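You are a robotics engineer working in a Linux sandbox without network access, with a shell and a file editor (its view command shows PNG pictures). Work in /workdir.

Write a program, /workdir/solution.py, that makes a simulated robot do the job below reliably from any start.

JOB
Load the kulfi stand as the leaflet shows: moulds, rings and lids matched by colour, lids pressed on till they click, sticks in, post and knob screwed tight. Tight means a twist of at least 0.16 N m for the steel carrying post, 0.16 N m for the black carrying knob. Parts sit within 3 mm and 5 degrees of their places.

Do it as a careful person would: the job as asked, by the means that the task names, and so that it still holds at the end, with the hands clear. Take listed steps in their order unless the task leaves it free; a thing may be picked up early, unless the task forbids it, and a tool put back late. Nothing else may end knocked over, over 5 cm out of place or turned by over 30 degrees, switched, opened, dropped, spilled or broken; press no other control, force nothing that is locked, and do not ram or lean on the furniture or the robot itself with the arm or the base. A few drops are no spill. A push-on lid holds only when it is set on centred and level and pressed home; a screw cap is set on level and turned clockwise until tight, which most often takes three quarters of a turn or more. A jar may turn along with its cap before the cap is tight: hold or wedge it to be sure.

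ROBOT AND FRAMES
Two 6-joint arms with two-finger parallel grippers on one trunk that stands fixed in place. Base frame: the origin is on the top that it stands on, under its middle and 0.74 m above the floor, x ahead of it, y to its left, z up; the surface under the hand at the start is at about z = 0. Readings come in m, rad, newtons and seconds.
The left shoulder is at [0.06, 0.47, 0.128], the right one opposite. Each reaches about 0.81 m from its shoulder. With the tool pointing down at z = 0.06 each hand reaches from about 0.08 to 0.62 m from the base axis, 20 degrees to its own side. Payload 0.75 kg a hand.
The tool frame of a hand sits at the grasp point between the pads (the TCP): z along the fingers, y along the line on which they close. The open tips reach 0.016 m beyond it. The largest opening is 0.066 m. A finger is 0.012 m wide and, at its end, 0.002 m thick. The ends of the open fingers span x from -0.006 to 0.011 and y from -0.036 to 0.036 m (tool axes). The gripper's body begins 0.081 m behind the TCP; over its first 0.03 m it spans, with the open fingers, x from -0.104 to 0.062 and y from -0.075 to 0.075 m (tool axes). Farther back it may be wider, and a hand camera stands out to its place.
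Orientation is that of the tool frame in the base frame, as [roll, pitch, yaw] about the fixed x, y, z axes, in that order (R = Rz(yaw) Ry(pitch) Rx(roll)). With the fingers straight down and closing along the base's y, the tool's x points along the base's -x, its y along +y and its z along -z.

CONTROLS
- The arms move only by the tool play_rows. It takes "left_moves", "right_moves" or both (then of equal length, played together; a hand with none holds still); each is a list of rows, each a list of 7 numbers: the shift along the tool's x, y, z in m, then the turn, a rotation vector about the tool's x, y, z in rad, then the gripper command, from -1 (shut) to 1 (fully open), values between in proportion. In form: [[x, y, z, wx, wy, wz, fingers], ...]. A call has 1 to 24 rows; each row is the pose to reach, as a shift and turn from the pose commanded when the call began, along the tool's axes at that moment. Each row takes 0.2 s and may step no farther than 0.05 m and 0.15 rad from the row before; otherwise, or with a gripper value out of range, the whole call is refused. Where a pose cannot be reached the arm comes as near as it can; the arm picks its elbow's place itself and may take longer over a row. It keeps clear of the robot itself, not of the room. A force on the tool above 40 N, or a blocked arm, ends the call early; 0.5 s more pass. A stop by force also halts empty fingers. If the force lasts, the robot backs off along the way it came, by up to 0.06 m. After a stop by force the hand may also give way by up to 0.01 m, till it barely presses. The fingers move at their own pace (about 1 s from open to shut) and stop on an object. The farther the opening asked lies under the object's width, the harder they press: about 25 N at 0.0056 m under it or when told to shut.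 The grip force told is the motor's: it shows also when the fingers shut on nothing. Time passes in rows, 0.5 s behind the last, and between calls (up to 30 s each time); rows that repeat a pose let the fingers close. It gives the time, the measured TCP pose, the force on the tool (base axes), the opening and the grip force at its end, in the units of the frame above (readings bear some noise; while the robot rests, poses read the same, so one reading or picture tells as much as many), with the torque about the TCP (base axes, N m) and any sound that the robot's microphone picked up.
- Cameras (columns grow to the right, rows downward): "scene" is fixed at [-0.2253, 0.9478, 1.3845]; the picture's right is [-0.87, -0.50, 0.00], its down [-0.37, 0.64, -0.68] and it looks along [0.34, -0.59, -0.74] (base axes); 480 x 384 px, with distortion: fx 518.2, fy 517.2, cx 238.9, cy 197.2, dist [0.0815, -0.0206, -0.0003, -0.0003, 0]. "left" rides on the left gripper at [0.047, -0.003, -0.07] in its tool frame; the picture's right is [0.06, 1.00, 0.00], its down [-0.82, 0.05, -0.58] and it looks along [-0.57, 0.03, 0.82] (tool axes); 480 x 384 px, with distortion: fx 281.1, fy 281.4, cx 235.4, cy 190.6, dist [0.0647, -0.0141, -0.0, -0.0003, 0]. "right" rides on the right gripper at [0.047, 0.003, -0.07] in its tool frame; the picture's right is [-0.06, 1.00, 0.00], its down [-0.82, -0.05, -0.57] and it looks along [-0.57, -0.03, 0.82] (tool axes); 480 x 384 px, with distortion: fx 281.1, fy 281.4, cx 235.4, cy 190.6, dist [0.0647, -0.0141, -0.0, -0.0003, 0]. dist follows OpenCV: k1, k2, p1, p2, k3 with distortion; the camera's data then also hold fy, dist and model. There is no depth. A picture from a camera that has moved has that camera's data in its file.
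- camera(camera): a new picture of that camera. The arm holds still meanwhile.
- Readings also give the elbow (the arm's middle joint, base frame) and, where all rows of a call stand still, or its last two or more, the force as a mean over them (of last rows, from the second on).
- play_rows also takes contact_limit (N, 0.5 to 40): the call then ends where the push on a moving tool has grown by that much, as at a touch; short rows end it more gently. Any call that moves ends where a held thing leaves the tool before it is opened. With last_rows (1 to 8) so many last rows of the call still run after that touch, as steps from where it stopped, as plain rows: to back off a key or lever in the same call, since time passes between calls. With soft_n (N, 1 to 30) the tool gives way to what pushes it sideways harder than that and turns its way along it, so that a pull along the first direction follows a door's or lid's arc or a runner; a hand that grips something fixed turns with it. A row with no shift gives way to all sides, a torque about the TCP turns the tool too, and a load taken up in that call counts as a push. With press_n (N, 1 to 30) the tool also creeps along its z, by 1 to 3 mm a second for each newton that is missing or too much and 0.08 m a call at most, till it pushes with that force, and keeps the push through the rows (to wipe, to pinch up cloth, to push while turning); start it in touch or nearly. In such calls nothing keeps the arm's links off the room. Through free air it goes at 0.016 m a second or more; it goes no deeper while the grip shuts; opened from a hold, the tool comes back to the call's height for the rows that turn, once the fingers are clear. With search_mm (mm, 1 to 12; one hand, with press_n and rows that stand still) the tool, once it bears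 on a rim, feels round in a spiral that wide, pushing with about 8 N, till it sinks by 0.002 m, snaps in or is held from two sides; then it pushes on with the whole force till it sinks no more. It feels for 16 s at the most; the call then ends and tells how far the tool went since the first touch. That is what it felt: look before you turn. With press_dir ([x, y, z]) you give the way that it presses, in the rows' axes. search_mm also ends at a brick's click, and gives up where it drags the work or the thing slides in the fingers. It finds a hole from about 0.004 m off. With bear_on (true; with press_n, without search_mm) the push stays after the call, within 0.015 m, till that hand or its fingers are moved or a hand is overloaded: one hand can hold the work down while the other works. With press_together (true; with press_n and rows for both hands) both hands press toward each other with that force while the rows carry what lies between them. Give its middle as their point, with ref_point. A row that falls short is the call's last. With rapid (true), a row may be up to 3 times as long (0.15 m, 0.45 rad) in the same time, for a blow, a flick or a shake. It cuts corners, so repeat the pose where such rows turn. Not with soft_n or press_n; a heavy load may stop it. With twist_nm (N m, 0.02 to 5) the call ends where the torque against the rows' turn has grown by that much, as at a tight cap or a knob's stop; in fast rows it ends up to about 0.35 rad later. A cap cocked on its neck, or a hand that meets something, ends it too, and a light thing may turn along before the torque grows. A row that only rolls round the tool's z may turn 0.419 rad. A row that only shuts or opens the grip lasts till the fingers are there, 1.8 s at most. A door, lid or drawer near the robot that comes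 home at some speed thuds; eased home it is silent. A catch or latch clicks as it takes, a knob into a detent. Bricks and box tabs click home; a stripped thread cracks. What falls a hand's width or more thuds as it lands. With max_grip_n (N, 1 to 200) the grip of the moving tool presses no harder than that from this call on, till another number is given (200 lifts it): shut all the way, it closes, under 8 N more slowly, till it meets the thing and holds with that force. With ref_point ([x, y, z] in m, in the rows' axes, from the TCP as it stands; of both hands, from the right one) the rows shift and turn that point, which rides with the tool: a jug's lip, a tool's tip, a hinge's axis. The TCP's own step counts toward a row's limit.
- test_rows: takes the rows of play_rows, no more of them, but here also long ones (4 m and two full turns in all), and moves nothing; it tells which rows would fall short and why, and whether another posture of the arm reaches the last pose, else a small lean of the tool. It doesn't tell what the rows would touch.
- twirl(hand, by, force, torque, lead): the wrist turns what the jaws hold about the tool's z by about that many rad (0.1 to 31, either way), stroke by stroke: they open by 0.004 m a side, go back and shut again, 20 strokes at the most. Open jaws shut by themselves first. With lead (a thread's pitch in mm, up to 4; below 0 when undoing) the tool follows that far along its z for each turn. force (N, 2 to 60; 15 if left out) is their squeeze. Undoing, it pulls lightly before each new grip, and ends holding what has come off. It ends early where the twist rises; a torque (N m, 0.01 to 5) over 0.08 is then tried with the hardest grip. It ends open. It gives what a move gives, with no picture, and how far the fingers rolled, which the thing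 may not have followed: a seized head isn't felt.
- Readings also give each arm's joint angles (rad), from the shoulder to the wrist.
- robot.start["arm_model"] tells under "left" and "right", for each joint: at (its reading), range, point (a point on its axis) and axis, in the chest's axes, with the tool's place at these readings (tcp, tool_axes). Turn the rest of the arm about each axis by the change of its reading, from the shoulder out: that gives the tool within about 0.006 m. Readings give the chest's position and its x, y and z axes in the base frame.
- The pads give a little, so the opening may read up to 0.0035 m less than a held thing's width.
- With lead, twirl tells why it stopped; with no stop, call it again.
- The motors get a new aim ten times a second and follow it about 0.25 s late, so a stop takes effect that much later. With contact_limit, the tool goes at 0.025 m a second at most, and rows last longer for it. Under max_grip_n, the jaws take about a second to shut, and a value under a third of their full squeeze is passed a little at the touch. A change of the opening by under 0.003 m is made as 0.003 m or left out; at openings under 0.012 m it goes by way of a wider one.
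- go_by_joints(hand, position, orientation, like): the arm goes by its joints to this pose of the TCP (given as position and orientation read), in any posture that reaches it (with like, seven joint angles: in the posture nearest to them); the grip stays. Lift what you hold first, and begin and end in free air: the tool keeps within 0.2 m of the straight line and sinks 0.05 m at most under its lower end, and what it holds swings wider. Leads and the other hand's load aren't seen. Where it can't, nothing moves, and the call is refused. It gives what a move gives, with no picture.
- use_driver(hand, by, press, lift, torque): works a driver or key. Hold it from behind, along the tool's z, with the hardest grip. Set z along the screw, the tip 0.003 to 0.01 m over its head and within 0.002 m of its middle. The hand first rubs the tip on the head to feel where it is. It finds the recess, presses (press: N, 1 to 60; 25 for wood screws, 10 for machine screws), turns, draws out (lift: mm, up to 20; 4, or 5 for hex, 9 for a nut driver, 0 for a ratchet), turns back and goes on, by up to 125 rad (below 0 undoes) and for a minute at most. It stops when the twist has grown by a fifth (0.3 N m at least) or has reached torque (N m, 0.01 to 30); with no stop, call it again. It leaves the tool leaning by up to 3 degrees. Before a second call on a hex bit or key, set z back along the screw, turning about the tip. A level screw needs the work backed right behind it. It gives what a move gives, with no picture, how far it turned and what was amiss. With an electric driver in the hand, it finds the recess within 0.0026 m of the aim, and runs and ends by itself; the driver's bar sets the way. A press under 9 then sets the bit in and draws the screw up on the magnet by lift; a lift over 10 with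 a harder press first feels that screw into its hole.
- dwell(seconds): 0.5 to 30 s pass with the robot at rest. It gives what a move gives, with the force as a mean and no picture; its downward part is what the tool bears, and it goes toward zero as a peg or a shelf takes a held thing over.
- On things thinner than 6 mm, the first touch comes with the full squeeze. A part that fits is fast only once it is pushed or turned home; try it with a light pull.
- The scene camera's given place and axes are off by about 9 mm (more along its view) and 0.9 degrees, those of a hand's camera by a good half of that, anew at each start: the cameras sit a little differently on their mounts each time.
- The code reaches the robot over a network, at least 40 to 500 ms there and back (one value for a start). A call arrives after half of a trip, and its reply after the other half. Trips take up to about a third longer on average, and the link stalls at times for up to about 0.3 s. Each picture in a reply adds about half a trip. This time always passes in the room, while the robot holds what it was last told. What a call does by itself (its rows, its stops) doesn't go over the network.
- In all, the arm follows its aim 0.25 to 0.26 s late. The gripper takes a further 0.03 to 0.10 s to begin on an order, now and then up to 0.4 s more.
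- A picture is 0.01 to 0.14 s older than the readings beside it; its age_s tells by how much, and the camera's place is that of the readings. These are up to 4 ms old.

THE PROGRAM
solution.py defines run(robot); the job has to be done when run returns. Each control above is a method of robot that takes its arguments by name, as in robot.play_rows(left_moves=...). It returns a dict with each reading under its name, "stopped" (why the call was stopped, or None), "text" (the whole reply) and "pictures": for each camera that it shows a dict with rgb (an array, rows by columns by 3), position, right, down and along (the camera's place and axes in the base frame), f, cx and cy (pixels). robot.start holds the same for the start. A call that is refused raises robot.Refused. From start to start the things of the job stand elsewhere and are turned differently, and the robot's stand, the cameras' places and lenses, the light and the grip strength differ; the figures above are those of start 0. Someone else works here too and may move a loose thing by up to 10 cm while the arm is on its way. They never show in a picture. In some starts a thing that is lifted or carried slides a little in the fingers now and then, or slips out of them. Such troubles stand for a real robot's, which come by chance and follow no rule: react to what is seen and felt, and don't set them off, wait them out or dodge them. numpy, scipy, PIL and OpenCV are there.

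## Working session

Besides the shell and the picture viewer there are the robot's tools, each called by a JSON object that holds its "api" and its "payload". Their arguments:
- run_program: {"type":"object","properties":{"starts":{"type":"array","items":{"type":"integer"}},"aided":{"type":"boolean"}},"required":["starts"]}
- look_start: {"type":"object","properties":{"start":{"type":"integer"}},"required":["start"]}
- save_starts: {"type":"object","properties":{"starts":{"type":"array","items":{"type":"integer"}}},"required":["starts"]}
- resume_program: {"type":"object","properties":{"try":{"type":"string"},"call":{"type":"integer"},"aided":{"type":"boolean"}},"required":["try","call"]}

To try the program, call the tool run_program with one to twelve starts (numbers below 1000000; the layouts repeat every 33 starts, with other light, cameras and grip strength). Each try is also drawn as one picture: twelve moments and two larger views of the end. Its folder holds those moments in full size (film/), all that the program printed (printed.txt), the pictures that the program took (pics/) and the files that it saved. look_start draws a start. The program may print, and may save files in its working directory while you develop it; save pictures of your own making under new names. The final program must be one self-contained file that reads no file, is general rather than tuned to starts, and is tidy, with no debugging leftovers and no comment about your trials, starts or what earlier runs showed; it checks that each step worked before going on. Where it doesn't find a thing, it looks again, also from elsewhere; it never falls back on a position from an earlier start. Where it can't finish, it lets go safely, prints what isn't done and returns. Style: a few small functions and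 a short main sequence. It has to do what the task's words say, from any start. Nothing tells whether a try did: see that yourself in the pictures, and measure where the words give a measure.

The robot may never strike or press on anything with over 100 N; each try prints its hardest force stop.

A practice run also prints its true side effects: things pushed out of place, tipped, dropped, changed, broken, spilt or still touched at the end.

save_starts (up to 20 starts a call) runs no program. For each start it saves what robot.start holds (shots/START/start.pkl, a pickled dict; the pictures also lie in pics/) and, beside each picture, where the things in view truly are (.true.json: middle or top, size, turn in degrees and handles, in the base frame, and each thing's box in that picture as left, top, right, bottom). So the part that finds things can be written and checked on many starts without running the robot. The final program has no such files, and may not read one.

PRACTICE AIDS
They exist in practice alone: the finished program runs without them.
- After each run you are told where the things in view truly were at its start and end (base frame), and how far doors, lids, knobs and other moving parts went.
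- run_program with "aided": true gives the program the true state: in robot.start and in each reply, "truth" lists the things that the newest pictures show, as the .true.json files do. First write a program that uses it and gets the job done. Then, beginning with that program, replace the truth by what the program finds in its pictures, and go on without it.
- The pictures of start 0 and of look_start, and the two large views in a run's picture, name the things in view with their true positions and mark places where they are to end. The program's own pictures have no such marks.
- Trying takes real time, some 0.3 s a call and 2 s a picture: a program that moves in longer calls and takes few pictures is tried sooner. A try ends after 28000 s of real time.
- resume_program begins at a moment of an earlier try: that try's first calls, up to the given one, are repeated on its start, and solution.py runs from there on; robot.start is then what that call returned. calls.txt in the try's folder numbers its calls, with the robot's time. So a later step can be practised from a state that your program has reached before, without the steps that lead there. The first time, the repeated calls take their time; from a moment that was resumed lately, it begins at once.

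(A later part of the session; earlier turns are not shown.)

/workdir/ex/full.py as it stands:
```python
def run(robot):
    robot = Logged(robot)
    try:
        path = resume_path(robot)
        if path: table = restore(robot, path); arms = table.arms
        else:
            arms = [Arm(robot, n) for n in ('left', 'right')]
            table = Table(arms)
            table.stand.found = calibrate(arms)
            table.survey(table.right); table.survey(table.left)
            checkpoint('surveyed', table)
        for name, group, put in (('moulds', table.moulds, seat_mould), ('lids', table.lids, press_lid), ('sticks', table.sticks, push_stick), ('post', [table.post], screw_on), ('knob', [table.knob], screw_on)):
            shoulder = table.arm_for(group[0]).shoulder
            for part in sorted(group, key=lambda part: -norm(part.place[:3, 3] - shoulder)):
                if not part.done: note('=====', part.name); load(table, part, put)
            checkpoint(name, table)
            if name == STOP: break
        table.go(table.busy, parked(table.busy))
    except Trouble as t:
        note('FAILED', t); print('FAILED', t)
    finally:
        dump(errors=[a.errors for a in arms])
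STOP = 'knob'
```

View /workdir/v/a.png

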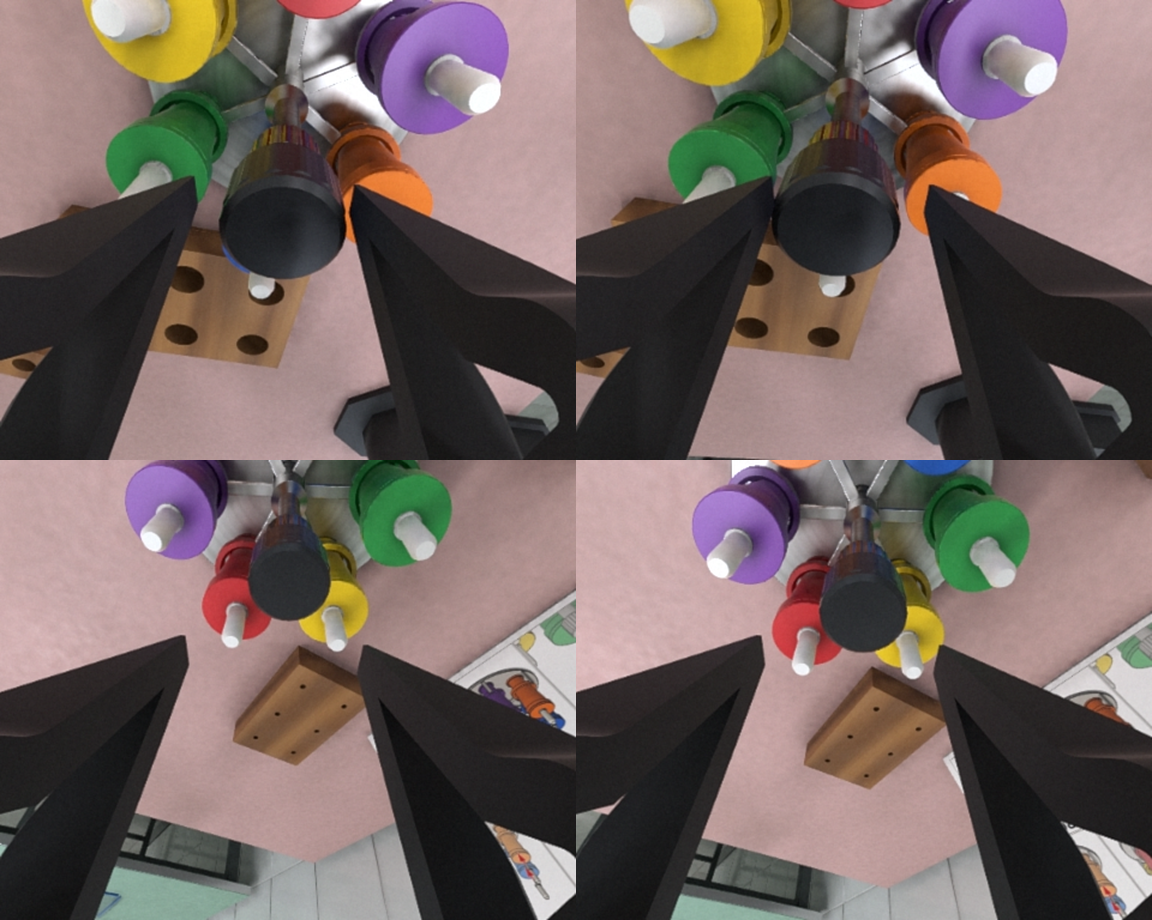

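```bash
cd /workdir && wc -l src/*.py ex/full.py && cat src/a_head.py src/b_arm.py
```

```text
   78 src/a_head.py
  239 src/b_arm.py
  192 src/c_vis.py
  151 src/d_stand.py
   65 src/dev.py
  125 src/e_parts.py
  116 src/f_plan.py
   99 src/g_work.py
  187 src/h_carry.py
  207 src/i_put.py
   23 ex/full.py
 1482 total
"""Load the kulfi stand: moulds, lids, sticks, post and knob.

Both arms first calibrate their joints and hand cameras on the stand's six rings. Every part is then found by
fitting its outline in the hand pictures, measured again in the fingers, put in its place and checked there.
"""
import contextlib
import itertools

import cv2
import numpy as np
from scipy.optimize import least_squares
from scipy.spatial.transform import Rotation

UP = np.array([0.0, 0.0, 1.0])
COLOURS = ("red", "yellow", "green", "blue", "orange", "purple")  # anticlockwise round the stand


class Trouble(Exception):
    """A step did not work."""


class OutOfReach(Trouble):
    """An arm cannot get where a step needs it."""


# ---------------------------------------------------------------- poses (4 x 4 matrices)

def pose(position=(0, 0, 0), turn=(0, 0, 0)):
    T = np.eye(4)
    T[:3, :3] = cv2.Rodrigues(np.asarray(turn, float))[0]
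    T[:3, 3] = position
    return T


def twist(x):
    return pose(x[:3], x[3:6])


def untwist(T):
    return np.r_[T[:3, 3], Rotation.from_matrix(T[:3, :3]).as_rotvec()]


def inv(T):
    return np.linalg.inv(T)


def apply(T, points):
    return np.asarray(points) @ T[:3, :3].T + T[:3, 3]


def shifted(T, by):
    return pose(by) @ T


def norm(v):
    return np.linalg.norm(v, axis=-1)


def unit(v):
    return v / np.maximum(norm(v), 1e-12)[..., None]


def heading(angle):
    return np.stack([np.cos(angle), np.sin(angle), np.zeros_like(angle)], axis=-1)


def wrap(angle):
    return (angle + np.pi) % (2 * np.pi) - np.pi


def tool_pose(position, yaw, lean=0.0, roll=0.0):
    """Fingers down, the camera looking toward yaw, the fingers leaning that way by lean."""
    return pose(position, (0, 0, yaw)) @ pose(turn=(0, -lean, 0)) @ pose(turn=(roll, 0, 0)) @ np.diag([-1.0, 1, -1, 1])


def lean_of(T):
    return float(np.arccos(np.clip(T[2, 2], -1, 1)))


# ---------------------------------------------------------------- the arms

JOINTS = [0, 1, 3, 4, 5, 6]
FRICTION = np.array([[4.7, 0, 5, 4, 3, 7], [0, 26, 12, 0, 18, 0]]) * 1e-3  # rad a joint trails its aim; more per m of lever
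SAG = np.array([0, 36, 25, 30, 20, 0]) * 1e-3  # rad it hangs below its aim, per m of lever
JERK = np.array([0, 0, 0.4, 0, 0.6, 0])  # the share of its friction that a joint makes up by itself in a small step
STIFFNESS = np.array([63.0, 200.0, 230.0, 15.0, 82.0, 8.0])  # N m per rad
WIDEST = 0.066
REACH = 0.597  # shoulder to wrist, with the elbow still a little bent
MAST = np.array([-0.01, 0, 0.06, 0.5])  # x, y, radius, top
HAND_CORNERS = list(itertools.product((-0.104, -0.02, 0.07), (-0.075, 0, 0.075), (-0.081, -0.14))) + [(0, -0.036, 0.016), (0, 0.036, 0.016)]


def paces(rows):
    """Shares of a way that takes about that many rows, starting and ending gently."""
    steps = np.ones(1) if rows < 0.4 else np.r_[0.5, np.ones(int(rows)), 0.5]
    return np.cumsum(steps) / steps.sum()


class Arm:
    """One arm. Poses are true ones: the readings corrected by the calibration."""

    def __init__(self, robot, name):
        self.robot, self.name, self.reading = robot, name, robot.start
        model = robot.start["arm_model"][name]
        chest = np.array(robot.start["chest position"])
        self.rest = np.array(model["at"])[JOINTS]
        self.limits = np.array(model["range"])[JOINTS]
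        self.points = np.array(model["point"])[JOINTS] + chest
        self.axes = unit(np.array(model["axis"])[JOINTS])
        self.rest_tool = pose(model["tcp"] + chest, Rotation.from_matrix(np.transpose(model["tool_axes"])).as_rotvec())
        self.shoulder = self.points[1]
        self.hand_length = norm(self.rest_tool[:3, 3] - self.points[4])
        self.side = np.sign(self.shoulder[1])
        self.mount = inv(self.read_tool()) @ camera_pose(robot.start["pictures"][name])
        self.errors = np.zeros(12)  # six joint offsets, then the camera's shift and turn on its mount
        self.aim = self.joints() - self.slack(self.joints())[0]
        self.opening = WIDEST
        self.balance = None
        self.load, self.held = None, None  # the part in the fingers and its pose in the tool frame
        self.sounds = ""

    def forward(self, q):
        """The tool's pose and the Jacobian."""
        T, points, axes = np.eye(4), [], []
        for point, axis, angle in zip(self.points, self.axes, q - self.rest):
            points.append(apply(T, point))
            axes.append(T[:3, :3] @ axis)
            step = pose(turn=axis * angle)
            step[:3, 3] = point - step[:3, :3] @ point
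            T = T @ step
        T = T @ self.rest_tool
        return T, np.vstack([np.cross(axes, T[:3, 3] - np.array(points)).T, np.transpose(axes)])

    def stretch(self, T):
        return norm(T[:3, 3] - self.hand_length * T[:3, 2] - self.shoulder)

    def roomy(self, T):
        """Whether hand and wrist keep their distance from the arm's own foot and from the camera mast."""
        if norm(apply(T, HAND_CORNERS)[:, :2] - MAST[:2]).min() < MAST[2] + 0.025:
            return False
        wrist = T[:3, 3] - self.hand_length * T[:3, 2] - self.shoulder
        askew = norm(untwist(inv(tool_pose(T[:3, 3], self.bearing(T[:3, 3]))) @ T)[3:])
        needed = 0.138 + min(0.25 * askew, 0.085 if T[2, 3] < 0.08 else 0.035)
        return norm(wrist[:2]) > 0.09 and norm(wrist) > 0.17 and norm(T[:2, 3] - self.shoulder[:2]) > needed

    def slack(self, q):
        """How far each joint sags from its aim in that posture, and how far it sticks either way."""
        lever = self.forward(q)[1][2]
        return -SAG * lever, FRICTION[0] + FRICTION[1] * np.abs(lever)

    def bearing(self, position):
        return np.arctan2(position[1] - self.shoulder[1], position[0] - self.shoulder[0])

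    def solve(self, T, near=None):
        """The joint readings at which the tool is truly at T, or None. A straight wrist gives a little in angle."""
        if self.stretch(T) > REACH + 0.006:
            return None
        waist = self.bearing(T[:3, 3] - self.hand_length * T[:3, 2])
        q = np.array([self.axes[0, 2] * waist, 0.1, 1.2, 0, 0.8, 0] if near is None else near)
        weight, calm = np.array([1, 1, 1, 0.1, 0.1, 0.1]), np.array([0, 0, 0, 1e-5, 0, 0])
        for _ in range(60):
            now, J = self.forward(q + self.errors[:6])
            miss, J = np.r_[T[:3, 3] - now[:3, 3], untwist(T @ inv(now))[3:]], J * weight[:, None]
            step = np.linalg.solve(J.T @ J + np.diag(calm + 1e-5), J.T @ (miss * weight) - calm * q)
            q = q + step / max(1.0, np.abs(step).max() / 0.3)
            if np.abs(step).max() < 1e-4:
                break
        inside = (q > self.limits[:, 0] + 0.04).all() and (q < self.limits[:, 1] - 0.04).all()
        return q if inside and norm(miss[:3]) < 3e-4 and norm(miss[3:]) < 0.06 else None

    def value(self, key):
        return np.array(self.reading[f"{self.name}_{key}"])

    def joints(self):
        return self.value("joint angles")[JOINTS]

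    def read_tool(self):
        return pose(self.value("position"), Rotation.from_euler("xyz", self.value("orientation")).as_rotvec())

    def tool(self, q=None):
        """The tool's pose now, or at joints near the present ones."""
        now = self.joints()
        return self.forward((now if q is None else q) + self.errors[:6])[0] @ inv(self.forward(now)[0]) @ self.read_tool()

    def rows_for(self, a, b):
        step = untwist(inv(self.forward(a)[0]) @ self.forward(b)[0])
        return 1 + int(max(norm(step[:3]) / 0.046, norm(step[3:]) / 0.142))

    def play(self, aims, touching=False, **options):
        """Sends joint aims as rows; tells why the arm was stopped, if it was. In free air, learns where its aim lies."""
        aims = [q for a, b in zip([self.aim, *aims], aims) for q in np.linspace(a, b, self.rows_for(a, b) + 1)[1:]]
        for first in range(0, len(aims), 24):
            back, batch, expected = inv(self.forward(self.aim)[0]), aims[first:first + 24], self.joints()
            rows = [[*untwist(back @ self.forward(q)[0]).tolist(), 2 * self.opening / WIDEST - 1] for q in batch]
            self.reading = self.robot.play_rows(**{self.name + "_moves": rows}, **options)
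            self.sounds += self.reading.get("heard", "")
            if self.reading["stopped"]:
                self.aim = self.joints()
                return self.reading["stopped"]
            for aim in batch:
                sag, stick = self.slack(aim)
                expected = np.clip(expected, aim + sag - stick, aim + sag + stick)
            self.aim = batch[-1] + (0 if touching else 0.6 * (self.joints() - expected))
        return None

    def line(self, B, step, start=None):
        """Joint readings, a row apart, on the straight way to B; None if out of reach."""
        q = self.joints() if start is None else start
        A, path = self.forward(q + self.errors[:6])[0], []
        way = untwist(inv(A) @ B)
        for share in paces(max(norm(way[:3]) / step, norm(way[3:]) / 0.09)):
            q = self.solve(A @ twist(share * way), q)
            if q is None:
                return None
            path.append(q)
        return path

    def swing(self, goal, start=None):
        """Joint readings, a row apart, on the straight way in joint space."""
        start = self.joints() if start is None else start
        fine = [self.forward(q)[0] for q in np.linspace(start, goal, 9)]
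        moves = np.array([untwist(inv(a) @ b) for a, b in zip(fine, fine[1:])])
        rows = max(8 * norm(moves[:, :3]).max() / 0.036, 8 * norm(moves[:, 3:]).max() / 0.11, np.abs(goal - start).max() / 0.15)
        return [start + share * (goal - start) for share in paces(rows)]

    def follow(self, path, **options):
        """Goes along a path, each joint's aim leading it by its friction."""
        if path is None:
            raise OutOfReach(f"the {self.name} arm cannot reach")
        aims, last = [], self.joints()
        lead = self.aim - last + self.slack(last)[0]
        for q in path:
            going, (sag, stick) = np.abs(q - last) > 0.0015, self.slack(q)
            lead = np.where(going, np.sign(q - last) * stick, lead)
            aims.append(q + lead - sag)
            last = np.where(going, q, last)
        return self.play(aims, **options)

    def move(self, T, step=0.025, **options):
        if self.follow(self.line(T, step), **options):
            raise Trouble(f"the {self.name} hand met something or lost its load")

    def go(self, T):
        goal = self.solve(T)
        return self.follow(None if goal is None else self.swing(goal))

    def sunk(self, T, point):
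        """The joints as they are, but the shoulder turned till that point of the tool is as high as T puts it."""
        q = self.joints()
        for _ in range(3):
            now = apply(self.tool(q), point)
            q[1] += (apply(T, point)[2] - now[2]) / (apply(self.tool(q + [0, 1e-3, 0, 0, 0, 0]), point) - now)[2] * 1e-3
        return q

    def settle(self, T, point, within, ahead=False, tries=10):
        """Corrects until that point of the tool lies where T puts it; or, ahead, will do so once the shoulder sinks."""
        for attempt in range(tries + 1):
            q = self.sunk(T, point) if ahead else self.joints()
            miss = apply(T, point) - apply(self.tool(q), point)
            if norm(miss * [1, 1, 0.6]) < within * (1 + 0.15 * attempt) or attempt == tries:
                return miss
            change = self.correction(q, T, point, ahead)
            sag, stick = self.slack(self.joints())
            self.play([np.where(change != 0, self.joints() + change + np.sign(change) * stick * (1 - JERK) - sag, self.aim)])

    def correction(self, q, T, point, ahead):
        """A small step from q toward T that moves as few joints as it can."""
        now, J = self.tool(q), self.forward(q + self.errors[:6])[1]
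        J[:3] += np.cross(J[3:].T, apply(now, point) - now[:3, 3]).T
        weight = np.array([1, 1, 0 if ahead else 0.6, 0.04, 0.04, 0.02])
        miss = np.r_[apply(T, point) - apply(now, point), untwist(T @ inv(now))[3:]] * weight
        J, best = J * weight[:, None], (np.inf, None)
        for used in itertools.product((False, True), repeat=6):
            part = J * used
            change = np.linalg.solve(part.T @ part + 2e-4 * np.eye(6), part.T @ miss)
            cost = norm(miss - J @ change) ** 2 + 0.002 ** 2 * (part ** 2).sum()
            if any(used) and not (ahead and used[1]) and cost < best[0]:
                best = cost, change
        return best[1]

    def over(self, T, gap):
        """The pose from which the shoulder alone sinks the tool by gap to T."""
        q = self.solve(T, self.joints())
        if q is None:
            raise OutOfReach(f"the {self.name} arm cannot reach")
        q[1] += gap / self.forward(q)[1][2, 1]
        return self.forward(q + self.errors[:6])[0]

    def sink(self, T, point, step=0.003, **options):
        """Lowers that point to the height T gives it by the shoulder alone, which moves it straight down."""
        start, goal = self.joints(), self.sunk(T, point)
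        rows = norm(self.tool(goal)[:3, 3] - self.tool()[:3, 3]) / step
        return self.follow([start + share * (goal - start) for share in paces(rows)], touching=True, **options)

    def press(self, force, rows=5):
        """Changes the downward push at the pads by that much, bending the aim as the load will bend the joints."""
        bend = self.forward(self.joints() + self.errors[:6])[1][2] * -force / STIFFNESS
        shares = np.r_[np.arange(1, rows + 1) / rows, 1]
        return self.play([self.aim + share * bend for share in shares], touching=True)

    def ease(self):
        """Takes away whatever push the arm still exerts."""
        return self.play(np.linspace(self.aim, self.joints() - self.slack(self.joints())[0], 4)[1:], touching=True)

    def twist_felt(self):
        """The torque against a clockwise turn of the tool, joint friction included."""
        torques = [self.robot.dwell(seconds=0.5)[self.name + "_torque"] for _ in range(2)] + [self.value("torque")]
        return -float(np.mean(torques, axis=0) @ self.read_tool()[:3, 2])

    def set_fingers(self, opening, **options):
        self.opening = float(np.clip(opening, 0, WIDEST))
        self.play([self.aim], touching=True, **options)
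        return float(self.value("width"))

    def look(self):
        return View(self.robot.camera(camera=self.name)["pictures"][self.name], self)
```

```bash
cd /workdir && cat src/c_vis.py src/d_stand.py
```

```text
# ---------------------------------------------------------------- pictures and outlines

TABLE_COLOUR = np.array([160.0, 126.0, 114.0])
PAINTS = {  # hue from, to; saturation from, to; brightness from, to; after white balance on the table
    "red": (-14, 10, 0.52, 1, 35, 999),
    "orange": (12, 30, 0.70, 1, 75, 999),
    "yellow": (33, 58, 0.60, 1, 50, 999),
    "green": (80, 155, 0.25, 1, 25, 999),
    "blue": (198, 238, 0.27, 1, 30, 999),
    "purple": (255, 330, 0.25, 1, 28, 999),
    "kulfi": (29, 52, 0.30, 0.60, 70, 999),
    "white": (-30, 330, 0, 0.20, 115, 999),
    "black": (-30, 330, 0, 0.40, 0, 58),
    "grey": (-30, 330, 0, 0.17, 0, 120),
    "steel": (-30, 330, 0, 0.21, 62, 999),
    "dull": (-30, 330, 0, 0.23, 30, 999),
    "wood": (18, 36, 0.45, 0.75, 55, 190),
    "table": (-2, 22, 0.20, 0.40, 85, 215),
}
ANY = ("any",)  # one paint all over, of no particular colour
FINGER_OUTLINE = np.array([(10, -1.2, 15), (-3, -1.2, 15), (-25, -1, -60), (-25, 100, -60), (3, 100, 15), (3, 32, 15)]) * 1e-3


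def camera_pose(picture):
    axes = np.transpose([picture["right"], picture["down"], picture["along"]])
    return pose(picture["position"], Rotation.from_matrix(axes).as_rotvec())


def sample(image, pixels, outside=0):
    pixels = np.asarray(pixels, np.float32)
    return cv2.remap(image, pixels[..., 0], pixels[..., 1], cv2.INTER_LINEAR, borderValue=outside)


class View:
    """A hand camera's picture, with the camera's true pose and the things that may hide others in it."""

    def __init__(self, picture, arm):
        self.arm, self.lens, self.q = arm, picture, arm.joints()
        self.given = inv(arm.forward(self.q)[0]) @ camera_pose(picture)
        self.width = float(arm.value("width"))
        self.update()
        self.rgb = cv2.GaussianBlur(picture["rgb"].astype(np.float32), (0, 0), 0.7)
        self.rgb *= self.white_balance()
        self.hsv = cv2.cvtColor(self.rgb, cv2.COLOR_RGB2HSV)
        self.hsv[..., 0] = (self.hsv[..., 0] + 30) % 360 - 30
        self.masks, self.things = {}, []
        self.clear = self.beside_fingers()

    def update(self):
        """Takes the poses of tool and camera from the arm's calibration as it stands now."""
        T, self.jacobian = self.arm.forward(self.q + self.arm.errors[:6])
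        self.tool = T @ self.given @ inv(self.arm.mount)
        self.camera = T @ self.given @ twist(self.arm.errors[6:])

    def white_balance(self):
        """Channel gains that give the table its usual colour; kept from earlier where little table shows."""
        pixels = self.rgb[::4, ::4].reshape(-1, 3) + 1
        tint, usual = np.log(pixels[:, ::2] / pixels[:, 1:2]), np.log(TABLE_COLOUR[::2] / TABLE_COLOUR[1])
        centre = usual if self.arm.balance is None else usual - np.log(self.arm.balance[::2] / self.arm.balance[1])
        for spread in (0.14, 0.1, 0.07, 0.05) if self.arm.balance is None else (0.05,):
            table = (norm(tint - centre) < spread) & (pixels[:, 1] > 60)
            centre = np.median(tint[table], axis=0) if table.any() else centre
        if table.mean() > 0.15:
            self.arm.balance = (TABLE_COLOUR / np.median(pixels[table], axis=0)).astype(np.float32)
        return 1.0 if self.arm.balance is None else self.arm.balance

    def beside_fingers(self):
        """1 where the picture is not taken up by the fingers."""
        clear = np.ones(self.rgb.shape[:2], np.float32)
        for side in (-1, 1):
            corners = self.project(apply(self.tool, (FINGER_OUTLINE + [0, self.width / 2, 0]) * [1, side, 1]))
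            cv2.fillPoly(clear, [np.round(corners).astype(np.int32)], 0)
        return clear

    def mask(self, *paints):
        for paint in paints:
            if paint not in self.masks:
                low, high = np.reshape(PAINTS[paint], (3, 2)).T
                self.masks[paint] = ((self.hsv >= low) & (self.hsv <= high)).all(axis=2).astype(np.float32)
        return np.maximum.reduce([self.masks[paint] for paint in paints]) * self.clear

    def project(self, points):
        local = (np.asarray(points) - self.camera[:3, 3]) @ self.camera[:3, :3]
        flat = local[..., :2] / np.maximum(local[..., 2:], 1e-3)
        r2, lens = np.minimum((flat ** 2).sum(-1, keepdims=True), 2.0), self.lens
        flat = flat * (1 + lens["dist"][0] * r2 + lens["dist"][1] * r2 ** 2)
        return flat * [lens["f"], lens["fy"]] + [lens["cx"], lens["cy"]]

    def edges(self, paints, pixels, normals, span):
        """Where the paints end (with none, the sharpest edge) along each normal, to a fraction of a pixel; and which were found."""
        steps = np.arange(-span - 6, span + 6.1, 0.5)
        line = pixels[:, None] + normals[:, None] * steps[:, None]
        rgb, clear = sample(self.rgb, line), sample(self.clear, line) > 0.99

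        def at(values, offset):
            return values[:, 12 + offset:len(steps) - 12 + offset]

        before, slope, after = (norm(at(rgb, i + 1) - at(rgb, i - 1)) for i in (-1, 0, 1))
        score = slope * (slope >= before) * (slope >= after) * at(clear, -5) * at(clear, 5)
        score *= np.exp(-0.5 * (steps[12:-12] / span) ** 2)
        if paints and paints != ANY:
            inside = sample(self.mask(*paints), line)
            score *= np.maximum.reduce([at(inside, -3), at(inside, -5), 0.7 * at(inside, -8), 0.5 * at(inside, -12)])
            score *= 1 - np.minimum(at(inside, 3), at(inside, 6))
        best = np.arange(len(score)), score.argmax(axis=1)
        a, b, c = before[best], slope[best], after[best]
        offset = steps[best[1] + 12] + 0.25 * (a - c) / np.minimum(a - 2 * b + c, -1e-6)
        found = score[best] > 2.5
        return pixels + normals * np.where(found, offset, 0)[:, None], found


class Cone:
    """A round piece of a thing, or a hole: radii r0 and r1 at heights z0 and z1. With paints None it only hides others."""

    def __init__(self, paints, z0, r0, z1, r1, hole=False, at=(0, 0, 0)):
        self.paints, self.z0, self.r0, self.z1, self.r1, self.hole, self.at = paints, z0, r0, z1, r1, hole, np.array(at)

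    def outline(self, eye):
        """Points of the outline as seen from eye, the direction it runs in, and the way out of the material."""
        eye, slope = eye - self.at, (self.r1 - self.r0) / (self.z1 - self.z0)
        out = heading(np.linspace(0, 2 * np.pi, 48 if self.r1 > 0.01 else 20, endpoint=False))
        level = self.r0 + slope * (eye[2] - self.z0)
        low = ((out @ eye > level) != self.hole) == (eye[2] > (self.z0 + self.z1) / 2)
        points = out * np.where(low, self.r0, self.r1)[:, None] + np.outer(np.where(low, self.z0, self.z1), UP)
        along = np.cross(UP, out)
        if not self.hole and norm(eye[:2]) > abs(level):
            share = np.linspace(0, 1, int((self.z1 - self.z0) / 0.003) + 2)[1:-1, None]
            for sign in (-1, 1):
                way = heading(np.arctan2(eye[1], eye[0]) + sign * np.arccos(level / norm(eye[:2])))
                a, b = way * self.r0 + UP * self.z0, way * self.r1 + UP * self.z1
                points, out = np.vstack([points, a + share * (b - a)]), np.vstack([out, 0 * share + way])
                along = np.vstack([along, 0 * share + unit(b - a)])
        return points + self.at, along, (slope * UP - out if self.hole else out - slope * UP)

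    def covers(self, eye, points, paints):
        """Which of the points this piece hides; if it has their paints, also those it stands behind."""
        share = np.linspace(0, 1, 12)[:, None]
        far = (self.z0 + share * (self.z1 - self.z0) - eye[2]) / (points[:, 2] - eye[2] + 1e-9)
        across = (eye - self.at)[:2] + far[..., None] * (points - eye)[:, :2]
        within = norm(across) < self.r0 + share * (self.r1 - self.r0) - 1e-4
        return (within & (far > 0) & ((far < 1) | (self.paints == paints != ()))).any(axis=0)


def trace(view, shape, T, span, others):
    """Pairs the shape's outline with edges in the picture: model points, edge pixels, normals, and how many should show."""
    eye, pieces, shown = apply(inv(T), view.camera[:3, 3]), [(np.zeros((0, 3)), np.zeros((0, 2)), np.zeros((0, 2)))], 0
    for cone in (cone for cone in shape if cone.paints is not None):
        points, along, out = cone.outline(eye)
        bare = sample(view.clear, view.project(apply(T, points))[None])[0] > 0.99
        for cones, S in [(shape * (not cone.hole), np.eye(4))] + [(cones, inv(P) @ T) for cones, P in others]:
            for other in cones:
                if other is not cone and not other.hole and bare.any():
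                    bare &= ~other.covers(apply(S, eye), apply(S, points), () if cone.hole else cone.paints)
        if bare.any():
            points, along, out = points[bare], along[bare], out[bare]
            pixels = view.project(apply(T, points))
            normals = unit(view.project(apply(T, points + 1e-5 * along)) - pixels)[:, ::-1] * [1, -1]
            normals *= np.sign(((view.project(apply(T, points + 1e-5 * out)) - pixels) * normals).sum(1))[:, None]
            edge, found = view.edges(cone.paints, pixels, normals, span)
            shown += len(points)
            pieces.append((points[found], edge[found], normals[found]))
    return (*(np.concatenate(x) for x in zip(*pieces)), shown)


class Fit:
    """A shape's pose fitted to its outline in some views.

    play: how far each freedom may give, turning about the height pivot. own: the things that the shape stands for.
    """

    def __init__(self, views, shape, T, play, spans=(8, 5, 3, 2), pivot=0.0, own=()):
        play, x = np.maximum(play, 1e-7), np.zeros(6)
        before, after = T @ pose(pivot * UP), pose(-pivot * UP)

        def misses(x):
            S = before @ twist(x) @ after
            return np.concatenate([((view.project(apply(S, points)) - edge) * normals).sum(1)
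                                   for view, (points, edge, normals, _) in zip(views, traces)])

        for span in spans:
            traces = [trace(view, shape, before @ twist(x) @ after, span,
                            [(thing.body, P) for thing, P in view.things if thing not in own]) for view in views]
            for scale in (span / 2, span / 4, span / 5):
                miss = misses(x)
                J = np.transpose([(misses(x + d) - miss) / 1e-6 for d in 1e-6 * np.eye(6)])
                weight = 1 / (1 + (miss / scale) ** 2)
                self.information = J.T @ (J * weight[:, None])
                x = x - np.linalg.solve(self.information + np.diag(play ** -2.0), J.T @ (miss * weight) + x / play ** 2)
        self.pose, self.change = before @ twist(x) @ after, x
        self.count = int((np.abs(misses(x)) < 0.4 * spans[-1]).sum())
        self.share = self.count / max(1, sum(t[3] for t in traces))

# ---------------------------------------------------------------- the stand and the calibration

RING_SPREAD, RING_TOP = 0.068, 0.047
RING_PLACES = dict(zip(COLOURS, RING_SPREAD * heading(np.arange(6) * np.pi / 3)))
RINGS = [Cone((colour,), RING_TOP - 0.0074, r0, RING_TOP, r1, hole, at) for colour, at in RING_PLACES.items()
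         for r0, r1, hole in ((0.0248, 0.0248, False), (0.0177, 0.0183, True))]
ERROR_SIZES = np.r_[0.025, 0.01, 0.01, 0.06, 0.04, 0.07, [0.007] * 3, [0.01] * 3]
CELL = 0.003


def floor_grid(centre, half, height):
    """A level square of points, CELL apart, indexed by x and then y."""
    steps = np.arange(-half, half + 1e-9, CELL)
    return np.stack(np.meshgrid(steps + centre[0], steps + centre[1], [height], indexing="ij"), axis=-1)[:, :, 0]


def band(inner, outer):
    """A kernel that averages over the ring between two radii."""
    steps = np.arange(-int(outer / CELL), int(outer / CELL) + 1) * CELL
    radius = np.hypot(*np.meshgrid(steps, steps))
    kernel = ((radius >= inner) & (radius <= outer)).astype(np.float32)
    return kernel / kernel.sum()


def spot_stand(view, near, half):
    """The stand's rough pose in one view, from the pattern of its coloured rings; or None."""
    grid = floor_grid(near, half + 0.1, RING_TOP - 0.003)
    pixels, rings = view.project(grid), []
    for colour in COLOURS:
        flat = sample(view.mask(colour), pixels)
        rings.append(cv2.filter2D(flat, -1, band(0.017, 0.026)) - 0.3 * cv2.filter2D(flat, -1, band(0, 0.012)))
    slack = [cv2.dilate(ring, np.ones((5, 5))) + 0.2 * ring for ring in rings]
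    best = (0, None, None)
    for yaw in np.radians(np.arange(0, 360, 5)):
        cells = np.round(RING_SPREAD * heading(yaw + np.arange(6) * np.pi / 3)[:, :2] / CELL).astype(int)
        total = sum(np.roll(ring, -cell, axis=(0, 1)) for ring, cell in zip(slack, cells))[33:-33, 33:-33]
        if total.max() > best[0]:
            middle = np.add(np.unravel_index(total.argmax(), total.shape), 33)
            best = total.max(), pose(grid[tuple(middle)] * [1, 1, 0], (0, 0, yaw)), middle + cells
    if best[0] < 2:
        return None
    model, seen = [], []
    for ring, (i, j), place in zip(rings, best[2], RING_PLACES.values()):
        patch = ring[i - 4:i + 5, j - 4:j + 5]
        if patch.max() > 0.4:
            model.append(place + grid[0, 0, 2] * UP)
            seen.append(pixels[i - 4:i + 5, j - 4:j + 5][np.unravel_index(patch.argmax(), patch.shape)])
    if len(seen) < 3:
        return None
    play = np.r_[0.03, 0.03, 0.015, 0.06, 0.06, 0.2] / 2
    x = least_squares(lambda x: np.r_[(view.project(apply(best[1] @ twist(x), model)) - seen).ravel(), x / play],
                      np.zeros(6), loss="soft_l1", f_scale=2, x_scale=play).x
    return best[1] @ twist(x)


def sight_stand(view, near, half):
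    """The empty stand fitted in one view with all six freedoms, or None."""
    rough = spot_stand(view, near, half)
    if rough is not None:
        fit = Fit([view], RINGS, rough, np.r_[[0.03] * 3, [0.15] * 3], spans=(6, 5, 4, 3, 2))
        if fit.count > 170 and fit.share > 0.5:
            return fit
    return None


def motion_of(T, point):
    """Turns a small shift of a point and turn about it, in base axes, into a twist of the frame T."""
    R, lever = T[:3, :3].T, np.cross(np.eye(3), T[:3, 3] - point).T
    return np.block([[R, R @ lever], [np.zeros((3, 3)), R]])


def adjust(arms, sightings):
    """Fits the arms' errors and the stand's place to the sightings; gives the stand's pose and each misfit."""
    noise = np.diag(np.r_[[0.0004] * 3, [0.001] * 3] ** 2)
    prior = np.r_[np.tile(ERROR_SIZES, len(arms)), 1, 1, 1] ** -2.0
    first = sightings[0][1].pose
    stand = pose(first[:3, 3] * [1, 1, 0], (0, 0, np.arctan2(first[1, 0], first[0, 0])))
    for round_ in range(12):
        H, misfits = np.diag(prior), []
        gradient = prior * np.r_[np.concatenate([arm.errors for arm in arms]), 0, 0, 0]
        for view, fit, seen in sightings:
            view.update()
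            J, first_column = np.zeros((6, len(prior))), 12 * arms.index(view.arm)
            J[:, first_column:first_column + 6] = motion_of(stand, view.tool[:3, 3]) @ view.jacobian
            J[:, first_column + 6:first_column + 12] = motion_of(seen, np.zeros(3))
            J[[0, 1, 5], [-3, -2, -1]] = -1
            weight = inv(0.25 * inv(fit.information) + noise)
            miss = untwist(inv(stand) @ view.camera @ seen)
            misfits.append(np.sqrt(miss @ weight @ miss))
            weight /= 1 + (misfits[-1] / 5) ** 2 * (round_ > 2)
            H, gradient = H + J.T @ weight @ J, gradient + J.T @ weight @ miss
        step = -np.linalg.solve(H, gradient)
        for arm, change in zip(arms, step[:-3].reshape(-1, 12)):
            arm.errors = arm.errors + change
        stand = stand @ pose((step[-3], step[-2], 0), (0, 0, step[-1]))
    return stand, np.array(misfits)


def eye_on(arm, point, distance, yaw, lean, roll=0.0, ray=(-0.24, 0, 0.97)):
    """The tool pose whose camera sees the point along that ray (tool axes), yaw counted from the shoulder."""
    T = tool_pose((0, 0, 0), arm.bearing(point) + yaw, lean, roll)
    return shifted(T, point - apply(T, arm.mount[:3, 3] + distance * np.array(ray)))


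def park(arm):
    place = arm.shoulder * [1, 1, 0] + [0.3, 0.04 * arm.side, 0.27]
    arm.go(tool_pose(place, arm.bearing(place), 0.15))


def find_stand(arm):
    """Looks over the middle of the table until the stand shows."""
    for x, y in ((0.33, 0), (0.25, 0.08), (0.41, 0.08), (0.41, -0.08), (0.25, -0.08), (0.17, 0)):
        arm.go(eye_on(arm, np.array([x, y, 0.0]), 0.42, 0, 0.3))
        view = arm.look()
        fit = sight_stand(view, (x, y), 0.2)
        if fit:
            return view, fit, inv(view.camera) @ fit.pose
    raise Trouble("the stand is nowhere to be seen")


def calibration_poses(arm, centre):
    """Views of the stand from wrist postures that differ as much as the reach allows."""
    for yaw, lean, roll in ((0, 0.75, 0), (0.6, 0.5, 0.3), (1.4, 0.3, 0.1), (0.7, 0.2, -0.35), (0, -0.25, 0),
                            (-0.7, 0.2, 0.35), (-1.4, 0.3, -0.1), (-0.6, 0.5, -0.3), (0, 0.3, 0)):
        for extra, distance in itertools.product(np.arange(0, 0.7, 0.07), (0.25, 0.29, 0.33, 0.38)):
            T = eye_on(arm, centre + RING_TOP * UP, distance, yaw, lean, roll)
            T = pose(centre) @ pose(turn=-extra * heading(arm.bearing(centre) + np.pi / 2)) @ pose(-centre) @ T
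            if T[2, 3] > 0.185 and arm.stretch(T) < REACH - 0.005 and arm.solve(T) is not None:
                yield T
                break


def calibrate(arms):
    """Calibrates both arms on the stand and gives the stand's pose."""
    sightings = []
    park(arms[1])
    for arm in arms:
        sightings.append(find_stand(arm))
        stand, misfit = adjust(arms, sightings)
        for T in calibration_poses(arm, stand[:3, 3]):
            arm.go(T)
            view = arm.look()
            fit = sight_stand(view, stand[:2, 3], 0.07)
            if fit:
                sightings.append((view, fit, inv(view.camera) @ fit.pose))
                stand, misfit = adjust(arms, sightings)
            note("calib", arm.name, fit and (fit.count, round(fit.share, 2)), stand[:2, 3], misfit.round(1))
        park(arm)
    return stand
```

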